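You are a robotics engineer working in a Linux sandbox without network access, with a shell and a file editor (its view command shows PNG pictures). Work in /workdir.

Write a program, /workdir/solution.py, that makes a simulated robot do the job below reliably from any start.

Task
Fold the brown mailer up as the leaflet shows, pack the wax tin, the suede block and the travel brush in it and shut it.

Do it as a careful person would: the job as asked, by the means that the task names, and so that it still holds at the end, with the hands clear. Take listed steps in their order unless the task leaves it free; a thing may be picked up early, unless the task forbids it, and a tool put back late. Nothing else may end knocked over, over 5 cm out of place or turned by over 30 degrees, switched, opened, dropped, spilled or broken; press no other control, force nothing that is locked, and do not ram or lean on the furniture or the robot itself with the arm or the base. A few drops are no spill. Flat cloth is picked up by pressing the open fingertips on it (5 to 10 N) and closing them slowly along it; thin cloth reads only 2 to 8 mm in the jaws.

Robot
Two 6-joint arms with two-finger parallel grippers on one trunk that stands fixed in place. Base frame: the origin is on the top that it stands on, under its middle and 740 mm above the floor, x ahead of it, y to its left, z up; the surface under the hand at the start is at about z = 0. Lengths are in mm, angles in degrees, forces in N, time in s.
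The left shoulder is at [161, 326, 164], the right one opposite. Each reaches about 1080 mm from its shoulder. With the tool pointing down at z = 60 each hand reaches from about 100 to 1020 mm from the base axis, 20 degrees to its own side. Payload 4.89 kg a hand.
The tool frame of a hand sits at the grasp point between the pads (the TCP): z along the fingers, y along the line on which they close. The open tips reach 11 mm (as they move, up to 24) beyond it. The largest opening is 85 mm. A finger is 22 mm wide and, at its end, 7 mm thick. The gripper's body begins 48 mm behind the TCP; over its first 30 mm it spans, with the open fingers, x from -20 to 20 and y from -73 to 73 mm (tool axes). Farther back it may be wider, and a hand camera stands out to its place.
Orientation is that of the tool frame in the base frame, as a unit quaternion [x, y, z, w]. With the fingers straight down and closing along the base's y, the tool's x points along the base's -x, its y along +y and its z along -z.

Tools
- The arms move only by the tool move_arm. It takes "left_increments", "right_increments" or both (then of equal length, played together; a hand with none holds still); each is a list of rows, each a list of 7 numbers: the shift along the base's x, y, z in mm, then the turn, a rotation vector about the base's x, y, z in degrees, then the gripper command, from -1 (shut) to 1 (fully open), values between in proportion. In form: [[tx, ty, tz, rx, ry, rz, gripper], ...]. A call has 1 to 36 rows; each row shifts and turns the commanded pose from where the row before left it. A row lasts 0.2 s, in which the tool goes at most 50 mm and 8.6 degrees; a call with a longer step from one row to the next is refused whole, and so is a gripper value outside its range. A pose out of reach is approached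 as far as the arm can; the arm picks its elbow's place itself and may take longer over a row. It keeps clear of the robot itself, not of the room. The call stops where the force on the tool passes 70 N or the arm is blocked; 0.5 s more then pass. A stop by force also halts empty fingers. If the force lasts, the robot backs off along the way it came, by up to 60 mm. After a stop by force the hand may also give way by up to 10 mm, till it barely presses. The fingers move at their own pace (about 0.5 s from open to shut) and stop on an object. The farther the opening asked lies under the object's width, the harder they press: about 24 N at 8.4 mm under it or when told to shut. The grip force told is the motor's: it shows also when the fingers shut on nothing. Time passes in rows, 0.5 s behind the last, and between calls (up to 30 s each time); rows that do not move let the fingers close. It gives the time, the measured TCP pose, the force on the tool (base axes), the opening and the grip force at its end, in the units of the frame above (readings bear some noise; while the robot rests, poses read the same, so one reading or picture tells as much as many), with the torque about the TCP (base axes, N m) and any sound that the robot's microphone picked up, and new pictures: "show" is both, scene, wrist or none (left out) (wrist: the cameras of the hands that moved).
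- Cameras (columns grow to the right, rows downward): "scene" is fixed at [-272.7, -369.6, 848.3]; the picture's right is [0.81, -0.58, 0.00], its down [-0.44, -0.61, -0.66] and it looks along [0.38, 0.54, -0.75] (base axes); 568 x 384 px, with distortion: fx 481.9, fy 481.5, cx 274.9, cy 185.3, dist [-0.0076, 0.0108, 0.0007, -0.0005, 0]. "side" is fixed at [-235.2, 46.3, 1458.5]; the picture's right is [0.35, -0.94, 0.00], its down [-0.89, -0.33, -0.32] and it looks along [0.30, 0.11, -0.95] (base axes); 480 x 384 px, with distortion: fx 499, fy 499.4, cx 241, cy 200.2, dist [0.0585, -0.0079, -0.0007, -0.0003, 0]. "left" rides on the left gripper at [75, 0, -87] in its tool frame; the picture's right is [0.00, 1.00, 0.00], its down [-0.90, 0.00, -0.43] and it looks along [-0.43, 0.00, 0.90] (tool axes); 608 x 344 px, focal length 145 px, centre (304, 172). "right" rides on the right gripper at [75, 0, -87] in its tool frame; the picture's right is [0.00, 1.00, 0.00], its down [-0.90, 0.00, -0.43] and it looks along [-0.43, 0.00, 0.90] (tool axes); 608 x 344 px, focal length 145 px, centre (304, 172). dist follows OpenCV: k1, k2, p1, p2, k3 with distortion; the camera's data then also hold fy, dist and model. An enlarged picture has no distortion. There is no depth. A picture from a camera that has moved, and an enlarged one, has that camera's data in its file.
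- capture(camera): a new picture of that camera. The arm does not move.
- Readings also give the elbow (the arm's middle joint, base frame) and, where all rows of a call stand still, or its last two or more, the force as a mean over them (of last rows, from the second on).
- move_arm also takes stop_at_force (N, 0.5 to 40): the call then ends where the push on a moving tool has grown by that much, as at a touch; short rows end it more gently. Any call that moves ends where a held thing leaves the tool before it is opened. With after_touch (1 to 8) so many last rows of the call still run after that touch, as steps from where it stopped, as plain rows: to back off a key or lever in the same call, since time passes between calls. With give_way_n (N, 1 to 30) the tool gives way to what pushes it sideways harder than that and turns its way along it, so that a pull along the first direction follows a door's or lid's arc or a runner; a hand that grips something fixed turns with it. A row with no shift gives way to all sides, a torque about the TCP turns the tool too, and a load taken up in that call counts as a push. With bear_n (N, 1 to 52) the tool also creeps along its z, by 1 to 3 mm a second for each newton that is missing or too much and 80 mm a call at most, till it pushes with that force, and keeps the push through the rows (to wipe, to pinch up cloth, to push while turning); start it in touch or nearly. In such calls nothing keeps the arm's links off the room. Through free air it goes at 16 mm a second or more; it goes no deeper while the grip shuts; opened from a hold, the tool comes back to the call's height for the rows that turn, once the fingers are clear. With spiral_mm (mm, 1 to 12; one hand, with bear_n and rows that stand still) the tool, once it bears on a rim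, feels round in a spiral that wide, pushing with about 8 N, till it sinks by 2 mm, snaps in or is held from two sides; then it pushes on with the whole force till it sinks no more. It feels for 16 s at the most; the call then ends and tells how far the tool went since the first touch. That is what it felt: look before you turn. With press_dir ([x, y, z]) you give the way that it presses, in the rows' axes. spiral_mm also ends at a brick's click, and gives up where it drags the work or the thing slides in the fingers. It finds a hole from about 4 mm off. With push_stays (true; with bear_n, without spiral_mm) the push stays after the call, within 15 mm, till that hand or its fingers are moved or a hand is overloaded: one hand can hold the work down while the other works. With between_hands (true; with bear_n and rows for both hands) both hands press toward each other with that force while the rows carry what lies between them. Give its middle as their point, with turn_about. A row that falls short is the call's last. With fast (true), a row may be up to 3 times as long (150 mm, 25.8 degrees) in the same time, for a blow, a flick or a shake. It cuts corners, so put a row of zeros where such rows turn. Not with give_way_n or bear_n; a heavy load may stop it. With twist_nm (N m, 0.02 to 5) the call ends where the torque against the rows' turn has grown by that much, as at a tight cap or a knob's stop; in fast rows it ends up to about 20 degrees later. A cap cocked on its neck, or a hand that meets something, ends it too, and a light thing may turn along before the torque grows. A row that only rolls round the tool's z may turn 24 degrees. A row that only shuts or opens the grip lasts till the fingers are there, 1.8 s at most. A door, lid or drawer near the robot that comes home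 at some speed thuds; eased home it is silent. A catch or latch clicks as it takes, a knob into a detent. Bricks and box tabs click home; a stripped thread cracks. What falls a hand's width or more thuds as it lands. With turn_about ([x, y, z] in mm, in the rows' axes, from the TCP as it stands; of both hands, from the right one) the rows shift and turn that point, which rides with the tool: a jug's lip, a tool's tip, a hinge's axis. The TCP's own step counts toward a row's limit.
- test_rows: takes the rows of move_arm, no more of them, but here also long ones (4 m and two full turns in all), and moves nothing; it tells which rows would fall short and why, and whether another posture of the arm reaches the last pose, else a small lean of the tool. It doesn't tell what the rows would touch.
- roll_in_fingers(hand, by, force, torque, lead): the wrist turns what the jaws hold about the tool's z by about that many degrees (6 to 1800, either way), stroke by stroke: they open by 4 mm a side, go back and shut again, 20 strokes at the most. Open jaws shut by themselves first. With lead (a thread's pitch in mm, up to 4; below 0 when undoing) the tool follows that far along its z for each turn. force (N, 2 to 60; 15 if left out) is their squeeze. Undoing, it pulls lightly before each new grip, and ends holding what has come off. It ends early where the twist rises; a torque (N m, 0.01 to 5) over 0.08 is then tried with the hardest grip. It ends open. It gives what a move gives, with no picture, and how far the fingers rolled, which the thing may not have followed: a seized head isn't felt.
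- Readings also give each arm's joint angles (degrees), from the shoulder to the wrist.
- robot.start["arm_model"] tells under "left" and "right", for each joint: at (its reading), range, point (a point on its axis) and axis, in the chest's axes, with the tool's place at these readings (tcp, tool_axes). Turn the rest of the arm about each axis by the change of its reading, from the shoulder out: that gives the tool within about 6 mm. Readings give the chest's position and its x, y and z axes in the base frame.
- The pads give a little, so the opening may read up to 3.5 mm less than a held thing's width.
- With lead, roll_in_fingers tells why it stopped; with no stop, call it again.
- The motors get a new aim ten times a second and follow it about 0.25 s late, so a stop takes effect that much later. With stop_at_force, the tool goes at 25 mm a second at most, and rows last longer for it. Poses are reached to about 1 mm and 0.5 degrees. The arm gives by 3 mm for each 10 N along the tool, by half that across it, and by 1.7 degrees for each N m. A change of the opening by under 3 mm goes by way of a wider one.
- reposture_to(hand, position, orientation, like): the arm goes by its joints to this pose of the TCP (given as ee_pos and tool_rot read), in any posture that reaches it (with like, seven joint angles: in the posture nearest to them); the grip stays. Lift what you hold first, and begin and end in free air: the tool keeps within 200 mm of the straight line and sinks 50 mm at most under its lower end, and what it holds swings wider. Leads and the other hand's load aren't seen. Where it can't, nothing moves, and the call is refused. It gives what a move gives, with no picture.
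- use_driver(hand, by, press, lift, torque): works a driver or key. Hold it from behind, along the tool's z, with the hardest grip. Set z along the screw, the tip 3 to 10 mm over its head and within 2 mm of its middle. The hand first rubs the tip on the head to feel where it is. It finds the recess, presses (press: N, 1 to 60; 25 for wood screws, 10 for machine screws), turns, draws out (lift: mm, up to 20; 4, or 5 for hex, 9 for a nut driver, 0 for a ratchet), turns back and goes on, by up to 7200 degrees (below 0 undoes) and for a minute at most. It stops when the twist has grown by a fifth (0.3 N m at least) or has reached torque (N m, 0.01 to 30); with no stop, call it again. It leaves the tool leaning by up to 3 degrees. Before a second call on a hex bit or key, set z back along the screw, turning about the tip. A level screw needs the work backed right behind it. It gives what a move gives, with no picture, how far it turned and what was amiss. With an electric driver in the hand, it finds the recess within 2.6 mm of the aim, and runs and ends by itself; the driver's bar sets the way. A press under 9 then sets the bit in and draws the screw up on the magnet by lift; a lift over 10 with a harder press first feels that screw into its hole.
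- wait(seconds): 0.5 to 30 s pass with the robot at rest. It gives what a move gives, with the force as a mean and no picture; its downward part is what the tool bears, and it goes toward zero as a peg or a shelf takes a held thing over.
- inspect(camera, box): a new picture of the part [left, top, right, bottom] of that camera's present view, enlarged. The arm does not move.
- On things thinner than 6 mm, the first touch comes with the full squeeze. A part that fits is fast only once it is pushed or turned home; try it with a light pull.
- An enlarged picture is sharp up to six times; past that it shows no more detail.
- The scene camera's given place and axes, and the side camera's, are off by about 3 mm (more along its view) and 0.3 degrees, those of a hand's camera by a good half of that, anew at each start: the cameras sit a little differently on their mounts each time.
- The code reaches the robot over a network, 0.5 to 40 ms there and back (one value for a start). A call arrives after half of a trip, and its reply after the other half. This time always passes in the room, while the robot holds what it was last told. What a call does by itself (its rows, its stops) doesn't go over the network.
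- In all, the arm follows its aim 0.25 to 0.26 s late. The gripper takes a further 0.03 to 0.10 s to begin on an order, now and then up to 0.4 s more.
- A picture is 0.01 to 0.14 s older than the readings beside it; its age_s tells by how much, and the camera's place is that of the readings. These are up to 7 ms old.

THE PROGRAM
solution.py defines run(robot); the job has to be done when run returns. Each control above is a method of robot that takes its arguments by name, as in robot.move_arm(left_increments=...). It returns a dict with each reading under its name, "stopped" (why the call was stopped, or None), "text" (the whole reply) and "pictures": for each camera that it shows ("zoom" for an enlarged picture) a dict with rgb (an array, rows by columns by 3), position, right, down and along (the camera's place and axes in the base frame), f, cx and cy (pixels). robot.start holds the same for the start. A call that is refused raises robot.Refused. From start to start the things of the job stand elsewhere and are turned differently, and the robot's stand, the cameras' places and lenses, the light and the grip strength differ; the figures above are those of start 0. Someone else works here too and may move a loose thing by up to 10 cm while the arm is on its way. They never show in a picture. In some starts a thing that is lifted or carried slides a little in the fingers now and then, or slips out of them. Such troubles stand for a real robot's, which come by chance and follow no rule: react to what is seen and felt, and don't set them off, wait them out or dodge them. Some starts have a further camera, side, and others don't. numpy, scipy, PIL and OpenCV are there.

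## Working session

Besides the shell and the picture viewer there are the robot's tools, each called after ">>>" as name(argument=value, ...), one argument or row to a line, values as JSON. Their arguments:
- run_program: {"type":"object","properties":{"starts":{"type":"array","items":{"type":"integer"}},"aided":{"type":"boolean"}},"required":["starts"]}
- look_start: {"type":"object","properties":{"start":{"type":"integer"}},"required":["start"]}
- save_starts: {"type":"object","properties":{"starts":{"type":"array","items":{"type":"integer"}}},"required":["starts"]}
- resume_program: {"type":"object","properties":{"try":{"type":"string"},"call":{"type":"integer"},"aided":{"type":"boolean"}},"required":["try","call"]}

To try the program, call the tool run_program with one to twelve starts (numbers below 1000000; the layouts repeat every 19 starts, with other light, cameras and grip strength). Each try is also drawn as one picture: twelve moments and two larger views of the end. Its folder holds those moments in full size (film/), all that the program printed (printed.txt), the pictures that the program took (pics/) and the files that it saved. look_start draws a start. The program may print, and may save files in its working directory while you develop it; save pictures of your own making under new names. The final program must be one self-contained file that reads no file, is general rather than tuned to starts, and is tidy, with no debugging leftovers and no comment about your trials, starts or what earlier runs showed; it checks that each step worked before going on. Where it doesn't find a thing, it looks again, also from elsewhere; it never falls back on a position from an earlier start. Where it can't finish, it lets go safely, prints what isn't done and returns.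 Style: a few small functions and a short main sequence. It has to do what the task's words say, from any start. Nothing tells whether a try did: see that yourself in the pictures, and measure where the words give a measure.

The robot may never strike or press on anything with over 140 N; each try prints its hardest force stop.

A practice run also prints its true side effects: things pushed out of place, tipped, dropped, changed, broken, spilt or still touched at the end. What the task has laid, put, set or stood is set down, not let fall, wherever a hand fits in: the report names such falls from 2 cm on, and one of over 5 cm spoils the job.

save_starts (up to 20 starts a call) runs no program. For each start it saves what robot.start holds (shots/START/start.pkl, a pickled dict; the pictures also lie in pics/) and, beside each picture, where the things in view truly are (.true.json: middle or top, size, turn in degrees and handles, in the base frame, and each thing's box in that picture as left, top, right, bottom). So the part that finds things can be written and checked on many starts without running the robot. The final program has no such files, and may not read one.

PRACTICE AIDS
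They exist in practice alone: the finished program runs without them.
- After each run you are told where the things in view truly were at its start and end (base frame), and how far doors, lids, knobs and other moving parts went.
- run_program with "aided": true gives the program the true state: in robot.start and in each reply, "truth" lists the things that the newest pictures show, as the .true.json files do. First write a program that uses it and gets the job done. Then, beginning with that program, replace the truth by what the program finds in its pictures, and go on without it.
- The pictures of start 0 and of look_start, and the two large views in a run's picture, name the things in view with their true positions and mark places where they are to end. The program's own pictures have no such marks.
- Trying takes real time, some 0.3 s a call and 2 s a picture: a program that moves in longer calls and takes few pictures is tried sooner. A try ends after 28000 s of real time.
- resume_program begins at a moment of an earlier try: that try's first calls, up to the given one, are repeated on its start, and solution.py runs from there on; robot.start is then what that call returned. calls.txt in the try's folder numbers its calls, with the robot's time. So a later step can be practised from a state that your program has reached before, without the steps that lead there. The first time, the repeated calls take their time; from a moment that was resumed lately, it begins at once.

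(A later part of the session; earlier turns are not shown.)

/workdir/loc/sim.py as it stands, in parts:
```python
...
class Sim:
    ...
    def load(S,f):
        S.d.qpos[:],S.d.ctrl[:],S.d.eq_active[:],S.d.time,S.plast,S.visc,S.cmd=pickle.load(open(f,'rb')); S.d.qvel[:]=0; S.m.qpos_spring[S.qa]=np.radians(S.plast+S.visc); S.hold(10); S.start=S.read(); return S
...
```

>>> run_program(
  starts=[19,27,30,32,35,20,31,33],
)

```text
start 19: the program ran to its end; ended at 5 s after 9 calls; force stops 0; side effects: none; picture: runs/031_start19/film.png
truly, at the start (base frame, mm): brown mailer middle [52.0, 166.0, 1.0], turned -126.0 degrees; wax tin middle [133.0, -148.0, 9.0], turned -144.0 degrees; brown mailer inside top [55.0, 164.0, 2.0], turned -126.0 degrees; suede block middle [291.0, 280.0, 8.0], turned -93.0 degrees; travel brush middle [379.0, -31.0, 11.0], turned 124.0 degrees; mailer leaflet middle [517.0, 552.0, 133.0], turned -87.0 degrees; brown mailer tuck flap middle [240.0, 29.0, 1.0], turned to -0.0 degrees (shut 90.0, open 0.0); brown mailer left lid wing middle [239.0, 154.0, 1.0], turned to 0.0 degrees (shut 90.0, open 0.0); brown mailer lid middle [179.0, 73.0, 1.0], turned to -0.0 degrees (shut 90.0, open 0.0); brown mailer left back ear middle [176.0, 205.0, 1.0], turned to 0.0 degrees (shut 90.0, open 0.0); brown mailer right lid wing middle [120.0, -8.0, 1.0], turned to 0.0 degrees (shut 90.0, open 0.0); brown mailer left inner wall middle [160.0, 314.0, 1.0], turned to -0.0 degrees (shut 90.0, open 0.0); brown mailer back wall middle [116.0, 119.0, 1.0], turned to -0.0 degrees (shut 90.0, open 0.0)
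truly, at the end (base frame, mm): brown mailer middle [52.0, 166.0, 1.0], turned -126.0 degrees; wax tin middle [133.0, -148.0, 9.0], turned -144.0 degrees; brown mailer inside top [55.0, 164.0, 2.0], turned -126.0 degrees; suede block middle [291.0, 280.0, 8.0], turned -93.0 degrees; travel brush middle [379.0, -31.0, 11.0], turned 124.0 degrees; mailer leaflet middle [517.0, 552.0, 133.0], turned -87.0 degrees; brown mailer left inner wall middle [160.0, 314.0, 1.0], turned to -0.0 degrees (shut 90.0, open 0.0); brown mailer left lid wing middle [239.0, 154.0, 1.0], turned to 0.0 degrees (shut 90.0, open 0.0); brown mailer left back ear middle [176.0, 205.0, 1.0], turned to 0.0 degrees (shut 90.0, open 0.0); brown mailer left wall top middle [141.0, 288.0, 1.0], turned to -0.0 degrees (shut 90.0, open 0.0); brown mailer left outer wall middle [121.0, 261.0, 1.0], turned to -0.0 degrees (shut 90.0, open 0.0)
truly, parts that move: brown mailer tuck flap turns from 90 (shut) to 0 (open) degrees: -0 at the start, -0 to -0 on the way, -0 at the end; brown mailer left lid wing turns from 90 (shut) to 0 (open) degrees: 0 at the start, 0 to 0 on the way, 0 at the end; brown mailer lid turns from 90 (shut) to 0 (open) degrees: -0 at the start, -0 to -0 on the way, -0 at the end; brown mailer left back ear turns from 90 (shut) to 0 (open) degrees: 0 at the start, 0 to 0 on the way, 0 at the end; brown mailer right lid wing turns from 90 (shut) to 0 (open) degrees: 0 at the start, 0 to 0 on the way, 0 at the end; brown mailer left inner wall turns from 90 (shut) to 0 (open) degrees: -0 at the start, -0 to -0 on the way, -0 at the end; brown mailer back wall turns from 90 (shut) to 0 (open) degrees: -0 at the start, -0 to -0 on the way, -0 at the end; brown mailer left outer wall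 turns from 90 (shut) to 0 (open) degrees: -0 at the start, -0 to -0 on the way, -0 at the end

start 27: the program ran to its end; ended at 5 s after 9 calls; force stops 0; side effects: none; picture: runs/031_start27/film.png
truly, at the start (base frame, mm): brown mailer middle [98.0, -184.0, 1.0], turned -65.0 degrees; wax tin middle [195.0, -340.0, 11.0], turned -7.0 degrees; brown mailer inside top [101.0, -182.0, 2.0], turned -65.0 degrees; suede block middle [241.0, 96.0, 8.0], turned 160.0 degrees; travel brush middle [358.0, -335.0, 11.0], turned 175.0 degrees; brown mailer tuck flap middle [310.0, -87.0, 1.0], turned to -0.0 degrees (shut 90.0, open 0.0); mailer leaflet middle [521.0, 217.0, 133.0], turned -77.0 degrees; brown mailer lid middle [241.0, -118.0, 1.0], turned to -0.0 degrees (shut 90.0, open 0.0); brown mailer right lid wing middle [284.0, -209.0, 1.0], turned to 0.0 degrees (shut 90.0, open 0.0); brown mailer left lid wing middle [200.0, -26.0, 1.0], turned to 0.0 degrees (shut 90.0, open 0.0); brown mailer right inner wall middle [174.0, -350.0, 1.0], turned to 0.0 degrees (shut 90.0, open 0.0); brown mailer right wall top middle [161.0, -320.0, 1.0], turned to -0.0 degrees (shut 90.0, open 0.0); brown mailer back wall middle [170.0, -151.0, 1.0], turned to 0.0 degrees (shut 90.0, open 0.0); brown mailer right back ear middle [212.0, -246.0, 1.0], turned to 0.0 degrees (shut 90.0, open 0.0); brown mailer right outer wall middle [147.0, -290.0, 1.0], turned to -0.0 degrees (shut 90.0, open 0.0); brown mailer left back ear middle [125.0, -56.0, 1.0], turned to 0.0 degrees (shut 90.0, open 0.0)
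truly, at the end (base frame, mm): brown mailer middle [98.0, -184.0, 1.0], turned -65.0 degrees; wax tin middle [195.0, -340.0, 11.0], turned -7.0 degrees; brown mailer inside top [101.0, -182.0, 2.0], turned -65.0 degrees; suede block middle [241.0, 96.0, 8.0], turned 160.0 degrees; travel brush middle [358.0, -335.0, 11.0], turned 175.0 degrees; mailer leaflet middle [521.0, 217.0, 133.0], turned -77.0 degrees; brown mailer right lid wing middle [284.0, -209.0, 1.0], turned to 0.0 degrees (shut 90.0, open 0.0); brown mailer right back ear middle [212.0, -246.0, 1.0], turned to 0.0 degrees (shut 90.0, open 0.0); brown mailer right inner wall middle [174.0, -350.0, 1.0], turned to 0.0 degrees (shut 90.0, open 0.0); brown mailer right wall top middle [161.0, -320.0, 1.0], turned to -0.0 degrees (shut 90.0, open 0.0); brown mailer right outer wall middle [147.0, -290.0, 1.0], turned to -0.0 degrees (shut 90.0, open 0.0); brown mailer lid middle [241.0, -118.0, 1.0], turned to -0.0 degrees (shut 90.0, open 0.0); brown mailer tuck flap middle [310.0, -87.0, 1.0], turned to -0.0 degrees (shut 90.0, open 0.0); brown mailer back wall middle [170.0, -151.0, 1.0], turned to 0.0 degrees (shut 90.0, open 0.0); brown mailer right front ear middle [71.0, -311.0, 1.0], turned to -0.0 degrees (shut 90.0, open 0.0)
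truly, parts that move: brown mailer tuck flap turns from 90 (shut) to 0 (open) degrees: -0 at the start, -0 to -0 on the way, -0 at the end; brown mailer lid turns from 90 (shut) to 0 (open) degrees: -0 at the start, -0 to -0 on the way, -0 at the end; brown mailer right lid wing turns from 90 (shut) to 0 (open) degrees: 0 at the start, 0 to 0 on the way, 0 at the end; brown mailer left lid wing turns from 90 (shut) to 0 (open) degrees: 0 at the start, 0 to 0 on the way, 0 at the end; brown mailer right inner wall turns from 90 (shut) to 0 (open) degrees: 0 at the start, 0 to 0 on the way, 0 at the end; brown mailer right wall top turns from 90 (shut) to 0 (open) degrees: -0 at the start, -0 to -0 on the way, -0 at the end; brown mailer back wall turns from 90 (shut) to 0 (open) degrees: 0 at the start, 0 to 0 on the way, 0 at the end; brown mailer right back ear turns from 90 (shut) to 0 (open) degrees: 0 at the start, 0 to 0 on the way, 0 at the end

start 30: the program ran to its end; ended at 6 s after 9 calls; force stops 0; side effects: none; picture: runs/031_start30/film.png
truly, at the start (base frame, mm): brown mailer middle [222.0, -91.0, 1.0], turned 87.0 degrees; wax tin middle [122.0, 287.0, 9.0], turned 106.0 degrees; brown mailer inside top [218.0, -90.0, 2.0], turned 87.0 degrees; suede block middle [248.0, -439.0, 8.0], turned 70.0 degrees; travel brush middle [22.0, 124.0, 11.0], turned 173.0 degrees; brown mailer right front ear middle [305.0, 10.0, 1.0], turned to -0.0 degrees (shut 90.0, open 0.0)
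truly, at the end (base frame, mm): brown mailer middle [222.0, -91.0, 1.0], turned 87.0 degrees; wax tin middle [122.0, 287.0, 9.0], turned 106.0 degrees; brown mailer inside top [218.0, -90.0, 2.0], turned 87.0 degrees; suede block middle [248.0, -439.0, 8.0], turned 70.0 degrees; travel brush middle [22.0, 124.0, 11.0], turned 173.0 degrees; brown mailer left front ear middle [295.0, -199.0, 1.0], turned to -0.0 degrees (shut 90.0, open 0.0); brown mailer left inner wall middle [213.0, -273.0, 1.0], turned to -0.0 degrees (shut 90.0, open 0.0); brown mailer left wall top middle [215.0, -241.0, 1.0], turned to -0.0 degrees (shut 90.0, open 0.0); brown mailer left outer wall middle [216.0, -207.0, 1.0], turned to -0.0 degrees (shut 90.0, open 0.0); brown mailer front wall middle [301.0, -94.0, 1.0], turned to -0.0 degrees (shut 90.0, open 0.0); brown mailer left back ear middle [139.0, -191.0, 1.0], turned to 0.0 degrees (shut 90.0, open 0.0); brown mailer right inner wall middle [231.0, 92.0, 1.0], turned to -0.0 degrees (shut 90.0, open 0.0)
truly, parts that move: brown mailer right front ear turns from 90 (shut) to 0 (open) degrees: -0 at the start, -0 to -0 on the way, -0 at the end; brown mailer left front ear turns from 90 (shut) to 0 (open) degrees: -0 at the start, -0 to -0 on the way, -0 at the end; brown mailer front wall turns from 90 (shut) to 0 (open) degrees: -0 at the start, -0 to -0 on the way, -0 at the end; brown mailer right inner wall turns from 90 (shut) to 0 (open) degrees: -0 at the start, -0 to -0 on the way, -0 at the end; brown mailer left outer wall turns from 90 (shut) to 0 (open) degrees: -0 at the start, -0 to -0 on the way, -0 at the end; brown mailer right wall top turns from 90 (shut) to 0 (open) degrees: -0 at the start, -0 to -0 on the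 way, -0 at the end; brown mailer left wall top turns from 90 (shut) to 0 (open) degrees: -0 at the start, -0 to -0 on the way, -0 at the end; brown mailer right outer wall turns from 90 (shut) to 0 (open) degrees: -0 at the start, -0 to -0 on the way, -0 at the end

start 32: the program ran to its end; ended at 5 s after 9 calls; force stops 0; side effects: none; picture: runs/031_start32/film.png
truly, at the start (base frame, mm): brown mailer middle [153.0, -58.0, 1.0], turned -120.0 degrees; wax tin middle [310.0, -226.0, 11.0], turned 14.0 degrees; brown mailer inside top [156.0, -60.0, 2.0], turned -120.0 degrees; suede block middle [115.0, 152.0, 8.0], turned -87.0 degrees; travel brush middle [112.0, -213.0, 13.0], turned 33.0 degrees; brown mailer left lid wing middle [340.0, -51.0, 1.0], turned to 0.0 degrees (shut 90.0, open 0.0); brown mailer tuck flap middle [354.0, -176.0, 1.0], turned to -0.0 degrees (shut 90.0, open 0.0); brown mailer left back ear middle [273.0, -7.0, 1.0], turned to 0.0 degrees (shut 90.0, open 0.0); brown mailer lid middle [289.0, -138.0, 1.0], turned to -0.0 degrees (shut 90.0, open 0.0); brown mailer back wall middle [222.0, -98.0, 1.0], turned to -0.0 degrees (shut 90.0, open 0.0); brown mailer left inner wall middle [245.0, 100.0, 1.0], turned to -0.0 degrees (shut 90.0, open 0.0); brown mailer left wall top middle [229.0, 72.0, 1.0], turned to -0.0 degrees (shut 90.0, open 0.0); brown mailer left outer wall middle [212.0, 43.0, 1.0], turned to -0.0 degrees (shut 90.0, open 0.0); brown mailer right lid wing middle [239.0, -225.0, 1.0], turned to 0.0 degrees (shut 90.0, open 0.0); brown mailer right back ear middle [167.0, -187.0, 1.0], turned to -0.0 degrees (shut 90.0, open 0.0); brown mailer left front ear middle [139.0, 71.0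, 1.0], turned to -0.0 degrees (shut 90.0, open 0.0)
truly, at the end (base frame, mm): brown mailer middle [153.0, -58.0, 1.0], turned -120.0 degrees; wax tin middle [310.0, -226.0, 11.0], turned 14.0 degrees; brown mailer inside top [156.0, -60.0, 2.0], turned -120.0 degrees; suede block middle [115.0, 152.0, 8.0], turned -87.0 degrees; travel brush middle [112.0, -213.0, 13.0], turned 33.0 degrees; mailer leaflet middle [416.0, 379.0, 133.0], turned -85.0 degrees; brown mailer tuck flap middle [354.0, -176.0, 1.0], turned to -0.0 degrees (shut 90.0, open 0.0); brown mailer right lid wing middle [239.0, -225.0, 1.0], turned to 0.0 degrees (shut 90.0, open 0.0); brown mailer lid middle [289.0, -138.0, 1.0], turned to -0.0 degrees (shut 90.0, open 0.0); brown mailer right back ear middle [167.0, -187.0, 1.0], turned to -0.0 degrees (shut 90.0, open 0.0); brown mailer left inner wall middle [245.0, 100.0, 1.0], turned to -0.0 degrees (shut 90.0, open 0.0); brown mailer back wall middle [222.0, -98.0, 1.0], turned to -0.0 degrees (shut 90.0, open 0.0); brown mailer left lid wing middle [340.0, -51.0, 1.0], turned to 0.0 degrees (shut 90.0, open 0.0); brown mailer left wall top middle [229.0, 72.0, 1.0], turned to -0.0 degrees (shut 90.0, open 0.0)
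truly, parts that move: brown mailer left lid wing turns from 90 (shut) to 0 (open) degrees: 0 at the start, 0 to 0 on the way, 0 at the end; brown mailer tuck flap turns from 90 (shut) to 0 (open) degrees: -0 at the start, -0 to -0 on the way, -0 at the end; brown mailer left back ear turns from 90 (shut) to 0 (open) degrees: 0 at the start, 0 to 0 on the way, 0 at the end; brown mailer lid turns from 90 (shut) to 0 (open) degrees: -0 at the start, -0 to -0 on the way, -0 at the end; brown mailer back wall turns from 90 (shut) to 0 (open) degrees: -0 at the start, -0 to -0 on the way, -0 at the end; brown mailer left inner wall turns from 90 (shut) to 0 (open) degrees: -0 at the start, -0 to -0 on the way, -0 at the end; brown mailer left wall top turns from 90 (shut) to 0 (open) degrees: -0 at the start, -0 to -0 on the way, -0 at the end; brown mailer left outer wall turns from 90 (shut) to 0 (open) degrees: -0 at the start, -0 to -0 on the way, -0 at the end

start 35: the program ran to its end; ended at 5 s after 9 calls; force stops 0; side effects: none; picture: runs/031_start35/film.png
truly, at the start (base frame, mm): brown mailer middle [39.0, -176.0, 1.0], turned 107.0 degrees; wax tin middle [5.0, 141.0, 9.0], turned 75.0 degrees; brown mailer inside top [35.0, -177.0, 2.0], turned 107.0 degrees; suede block middle [179.0, -364.0, 8.0], turned -18.0 degrees; travel brush middle [118.0, 247.0, 11.0], turned -10.0 degrees; brown mailer front wall middle [115.0, -153.0, 1.0], turned to 0.0 degrees (shut 90.0, open 0.0); brown mailer right front ear middle [84.0, -53.0, 1.0], turned to -0.0 degrees (shut 90.0, open 0.0); brown mailer left front ear middle [143.0, -254.0, 1.0], turned to -0.0 degrees (shut 90.0, open 0.0)
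truly, at the end (base frame, mm): brown mailer middle [39.0, -176.0, 1.0], turned 107.0 degrees; wax tin middle [5.0, 141.0, 9.0], turned 75.0 degrees; brown mailer inside top [35.0, -177.0, 2.0], turned 107.0 degrees; suede block middle [179.0, -364.0, 8.0], turned -18.0 degrees; travel brush middle [118.0, 247.0, 11.0], turned -10.0 degrees; brown mailer left front ear middle [143.0, -254.0, 1.0], turned to -0.0 degrees (shut 90.0, open 0.0); brown mailer left inner wall middle [91.0, -351.0, 1.0], turned to -0.0 degrees (shut 90.0, open 0.0); brown mailer left wall top middle [82.0, -320.0, 1.0], turned to -0.0 degrees (shut 90.0, open 0.0); brown mailer left outer wall middle [72.0, -288.0, 1.0], turned to -0.0 degrees (shut 90.0, open 0.0)
truly, parts that move: brown mailer front wall turns from 90 (shut) to 0 (open) degrees: 0 at the start, 0 to 0 on the way, 0 at the end; brown mailer right front ear turns from 90 (shut) to 0 (open) degrees: -0 at the start, -0 to -0 on the way, -0 at the end; brown mailer left front ear turns from 90 (shut) to 0 (open) degrees: -0 at the start, -0 to -0 on the way, -0 at the end; brown mailer left outer wall turns from 90 (shut) to 0 (open) degrees: -0 at the start, -0 to -0 on the way, -0 at the end; brown mailer left wall top turns from 90 (shut) to 0 (open) degrees: -0 at the start, -0 to -0 on the way, -0 at the end; brown mailer left inner wall turns from 90 (shut) to 0 (open) degrees: -0 at the start, -0 to -0 on the way, -0 at the end; brown mailer right outer wall turns from 90 (shut) to 0 (open) degrees: -0 at the start, -0 to -0 on the way, -0 at the end

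start 20: the program ran to its end; ended at 6 s after 9 calls; force stops 0; side effects: none; picture: runs/031_start20/film.png
truly, at the start (base frame, mm): brown mailer middle [132.0, 63.0, 1.0], turned -86.0 degrees; wax tin middle [81.0, -286.0, 9.0], turned -180.0 degrees; brown mailer inside top [136.0, 63.0, 2.0], turned -86.0 degrees; suede block middle [24.0, 269.0, 8.0], turned 140.0 degrees; travel brush middle [289.0, -278.0, 11.0], turned 122.0 degrees; mailer leaflet middle [493.0, 354.0, 133.0], turned -77.0 degrees; brown mailer tuck flap middle [365.0, 80.0, 1.0], turned to -0.0 degrees (shut 90.0, open 0.0); brown mailer left lid wing middle [283.0, 175.0, 1.0], turned to 0.0 degrees (shut 90.0, open 0.0); brown mailer lid middle [290.0, 74.0, 1.0], turned to -0.0 degrees (shut 90.0, open 0.0); brown mailer right lid wing middle [297.0, -26.0, 1.0], turned to 0.0 degrees (shut 90.0, open 0.0); brown mailer left back ear middle [202.0, 173.0, 1.0], turned to 0.0 degrees (shut 90.0, open 0.0); brown mailer back wall middle [211.0, 69.0, 1.0], turned to -0.0 degrees (shut 90.0, open 0.0); brown mailer right back ear middle [217.0, -36.0, 1.0], turned to 0.0 degrees (shut 90.0, open 0.0)
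truly, at the end (base frame, mm): brown mailer middle [132.0, 63.0, 1.0], turned -86.0 degrees; wax tin middle [81.0, -286.0, 9.0], turned -180.0 degrees; brown mailer inside top [136.0, 63.0, 2.0], turned -86.0 degrees; suede block middle [24.0, 269.0, 8.0], turned 140.0 degrees; travel brush middle [289.0, -278.0, 11.0], turned 122.0 degrees; mailer leaflet middle [493.0, 354.0, 133.0], turned -77.0 degrees; brown mailer left lid wing middle [283.0, 175.0, 1.0], turned to 0.0 degrees (shut 90.0, open 0.0); brown mailer left back ear middle [202.0, 173.0, 1.0], turned to 0.0 degrees (shut 90.0, open 0.0); brown mailer tuck flap middle [365.0, 80.0, 1.0], turned to -0.0 degrees (shut 90.0, open 0.0); brown mailer left inner wall middle [119.0, 245.0, 1.0], turned to -0.0 degrees (shut 90.0, open 0.0); brown mailer lid middle [290.0, 74.0, 1.0], turned to -0.0 degrees (shut 90.0, open 0.0); brown mailer left wall top middle [121.0, 213.0, 1.0], turned to -0.0 degrees (shut 90.0, open 0.0); brown mailer left outer wall middle [124.0, 180.0, 1.0], turned to -0.0 degrees (shut 90.0, open 0.0)
truly, parts that move: brown mailer tuck flap turns from 90 (shut) to 0 (open) degrees: -0 at the start, -0 to -0 on the way, -0 at the end; brown mailer left lid wing turns from 90 (shut) to 0 (open) degrees: 0 at the start, 0 to 0 on the way, 0 at the end; brown mailer lid turns from 90 (shut) to 0 (open) degrees: -0 at the start, -0 to -0 on the way, -0 at the end; brown mailer right lid wing turns from 90 (shut) to 0 (open) degrees: 0 at the start, 0 to 0 on the way, 0 at the end; brown mailer left back ear turns from 90 (shut) to 0 (open) degrees: 0 at the start, 0 to 0 on the way, 0 at the end; brown mailer back wall turns from 90 (shut) to 0 (open) degrees: -0 at the start, -0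 to -0 on the way, -0 at the end; brown mailer right back ear turns from 90 (shut) to 0 (open) degrees: 0 at the start, 0 to 0 on the way, 0 at the end; brown mailer right inner wall turns from 90 (shut) to 0 (open) degrees: -0 at the start, -0 to -0 on the way, -0 at the end

start 31: the program ran to its end; ended at 6 s after 9 calls; force stops 0; side effects: none; picture: runs/031_start31/film.png
truly, at the start (base frame, mm): brown mailer middle [184.0, 44.0, 1.0], turned -92.0 degrees; wax tin middle [62.0, -213.0, 9.0], turned 104.0 degrees; brown mailer inside top [188.0, 43.0, 2.0], turned -92.0 degrees; suede block middle [199.0, 245.0, 10.0], turned 164.0 degrees; travel brush middle [187.0, -145.0, 13.0], turned 49.0 degrees; mailer leaflet middle [445.0, 458.0, 133.0], turned -94.0 degrees; brown mailer left lid wing middle [345.0, 139.0, 1.0], turned to 0.0 degrees (shut 90.0, open 0.0); brown mailer tuck flap middle [417.0, 36.0, 1.0], turned to -0.0 degrees (shut 90.0, open 0.0); brown mailer lid middle [342.0, 38.0, 1.0], turned to -0.0 degrees (shut 90.0, open 0.0); brown mailer left back ear middle [265.0, 145.0, 1.0], turned to 0.0 degrees (shut 90.0, open 0.0); brown mailer right lid wing middle [339.0, -62.0, 1.0], turned to 0.0 degrees (shut 90.0, open 0.0); brown mailer back wall middle [263.0, 41.0, 1.0], turned to -0.0 degrees (shut 90.0, open 0.0); brown mailer left inner wall middle [190.0, 226.0, 1.0], turned to -0.0 degrees (shut 90.0, open 0.0); brown mailer left wall top middle [189.0, 194.0, 1.0], turned to -0.0 degrees (shut 90.0, open 0.0); brown mailer left outer wall middle [188.0, 161.0, 1.0], turned to -0.0 degrees (shut 90.0, open 0.0)
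truly, at the end (base frame, mm): brown mailer middle [184.0, 44.0, 1.0], turned -92.0 degrees; wax tin middle [62.0, -213.0, 9.0], turned 104.0 degrees; brown mailer inside top [188.0, 43.0, 2.0], turned -92.0 degrees; suede block middle [199.0, 245.0, 10.0], turned 164.0 degrees; travel brush middle [187.0, -145.0, 13.0], turned 49.0 degrees; mailer leaflet middle [445.0, 458.0, 133.0], turned -94.0 degrees; brown mailer left lid wing middle [345.0, 139.0, 1.0], turned to 0.0 degrees (shut 90.0, open 0.0); brown mailer left inner wall middle [190.0, 226.0, 1.0], turned to -0.0 degrees (shut 90.0, open 0.0); brown mailer left back ear middle [265.0, 145.0, 1.0], turned to 0.0 degrees (shut 90.0, open 0.0); brown mailer left wall top middle [189.0, 194.0, 1.0], turned to -0.0 degrees (shut 90.0, open 0.0); brown mailer left outer wall middle [188.0, 161.0, 1.0], turned to -0.0 degrees (shut 90.0, open 0.0); brown mailer right lid wing middle [339.0, -62.0, 1.0], turned to 0.0 degrees (shut 90.0, open 0.0); brown mailer right inner wall middle [178.0, -139.0, 1.0], turned to -0.0 degrees (shut 90.0, open 0.0); brown mailer right back ear middle [258.0, -63.0, 1.0], turned to 0.0 degrees (shut 90.0, open 0.0); brown mailer lid middle [342.0, 38.0, 1.0], turned to -0.0 degrees (shut 90.0, open 0.0); brown mailer tuck flap middle [417.0, 36.0, 1.0], turned to -0.0 degrees (shut 90.0, open 0.0)
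truly, parts that move: brown mailer left lid wing turns from 90 (shut) to 0 (open) degrees: 0 at the start, 0 to 0 on the way, 0 at the end; brown mailer tuck flap turns from 90 (shut) to 0 (open) degrees: -0 at the start, -0 to -0 on the way, -0 at the end; brown mailer lid turns from 90 (shut) to 0 (open) degrees: -0 at the start, -0 to -0 on the way, -0 at the end; brown mailer left back ear turns from 90 (shut) to 0 (open) degrees: 0 at the start, 0 to 0 on the way, 0 at the end; brown mailer right lid wing turns from 90 (shut) to 0 (open) degrees: 0 at the start, 0 to 0 on the way, 0 at the end; brown mailer back wall turns from 90 (shut) to 0 (open) degrees: -0 at the start, -0 to -0 on the way, -0 at the end; brown mailer left inner wall turns from 90 (shut) to 0 (open) degrees: -0 at the start, -0 to -0 on the way, -0 at the end; brown mailer left wall top turns from 90 (shut) to 0 (open) degrees: -0 at the start, -0 to -0 on the way, -0 at the end

start 33: the program ran to its end; ended at 7 s after 9 calls; force stops 0; side effects: none; picture: runs/031_start33/film.png
truly, at the start (base frame, mm): brown mailer middle [154.0, -6.0, 1.0], turned 109.0 degrees; wax tin middle [117.0, 281.0, 9.0], turned -142.0 degrees; brown mailer inside top [150.0, -7.0, 2.0], turned 109.0 degrees; suede block middle [189.0, -296.0, 8.0], turned 42.0 degrees; travel brush middle [212.0, 389.0, 11.0], turned 12.0 degrees; brown mailer left front ear middle [261.0, -80.0, 1.0], turned to -0.0 degrees (shut 90.0, open 0.0); brown mailer front wall middle [229.0, 19.0, 1.0], turned to 0.0 degrees (shut 90.0, open 0.0); brown mailer left wall top middle [202.0, -148.0, 1.0], turned to -0.0 degrees (shut 90.0, open 0.0); brown mailer left outer wall middle [191.0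, -117.0, 1.0], turned to -0.0 degrees (shut 90.0, open 0.0); brown mailer left inner wall middle [212.0, -179.0, 1.0], turned to -0.0 degrees (shut 90.0, open 0.0)
truly, at the end (base frame, mm): brown mailer middle [154.0, -6.0, 1.0], turned 109.0 degrees; wax tin middle [117.0, 281.0, 9.0], turned -142.0 degrees; brown mailer inside top [150.0, -7.0, 2.0], turned 109.0 degrees; suede block middle [189.0, -296.0, 8.0], turned 42.0 degrees; travel brush middle [212.0, 389.0, 11.0], turned 12.0 degrees; brown mailer left inner wall middle [212.0, -179.0, 1.0], turned to -0.0 degrees (shut 90.0, open 0.0); brown mailer left wall top middle [202.0, -148.0, 1.0], turned to -0.0 degrees (shut 90.0, open 0.0); brown mailer right front ear middle [195.0, 118.0, 1.0], turned to -0.0 degrees (shut 90.0, open 0.0); brown mailer left front ear middle [261.0, -80.0, 1.0], turned to -0.0 degrees (shut 90.0, open 0.0); brown mailer left outer wall middle [191.0, -117.0, 1.0], turned to -0.0 degrees (shut 90.0, open 0.0)
truly, parts that move: brown mailer left front ear turns from 90 (shut) to 0 (open) degrees: -0 at the start, -0 to -0 on the way, -0 at the end; brown mailer front wall turns from 90 (shut) to 0 (open) degrees: 0 at the start, 0 to 0 on the way, 0 at the end; brown mailer left wall top turns from 90 (shut) to 0 (open) degrees: -0 at the start, -0 to -0 on the way, -0 at the end; brown mailer left outer wall turns from 90 (shut) to 0 (open) degrees: -0 at the start, -0 to -0 on the way, -0 at the end; brown mailer left inner wall turns from 90 (shut) to 0 (open) degrees: -0 at the start, -0 to -0 on the way, -0 at the end; brown mailer right front ear turns from 90 (shut) to 0 (open) degrees: -0 at the start, -0 to -0 on the way, -0 at the end; brown mailer right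 outer wall turns from 90 (shut) to 0 (open) degrees: -0 at the start, -0 to -0 on the way, -0 at the end; brown mailer left back ear turns from 90 (shut) to 0 (open) degrees: 0 at the start, 0 to 0 on the way, 0 at the end
```

```bash
cd /workdir; cat runs/031_start19/log.txt; python3 - <<E
import pickle,cv2,numpy as np
ims=[]
for s in(19,27,30,32,35):
    k=pickle.load(open(f'runs/031_start{s}/k01_a.pk','rb')); k2=pickle.load(open(f'runs/031_start{s}/k02_b.pk','rb'))
    ims.append(np.hstack([k['pics']['left']['rgb'][:290,30:-30],k['pics']['right']['rgb'][:290,30:-30],k2['pics']['right']['rgb'][:290,30:-30]]))
cv2.imwrite('v.png',np.vstack(ims)[...,::-1])
E
```

```text
{'position': array([ 247.3, -150.3,  432.5]), 'right': array([-0.,  1.,  0.]), 'down': array([1., 0., 0.]), 'along': array([ 0.,  0., -1.]), 'f': 333.6, 'cx': 304.0, 'cy': 229.3, 'age_s': 0.084, 'rgb': (344, 608, 3)}
```

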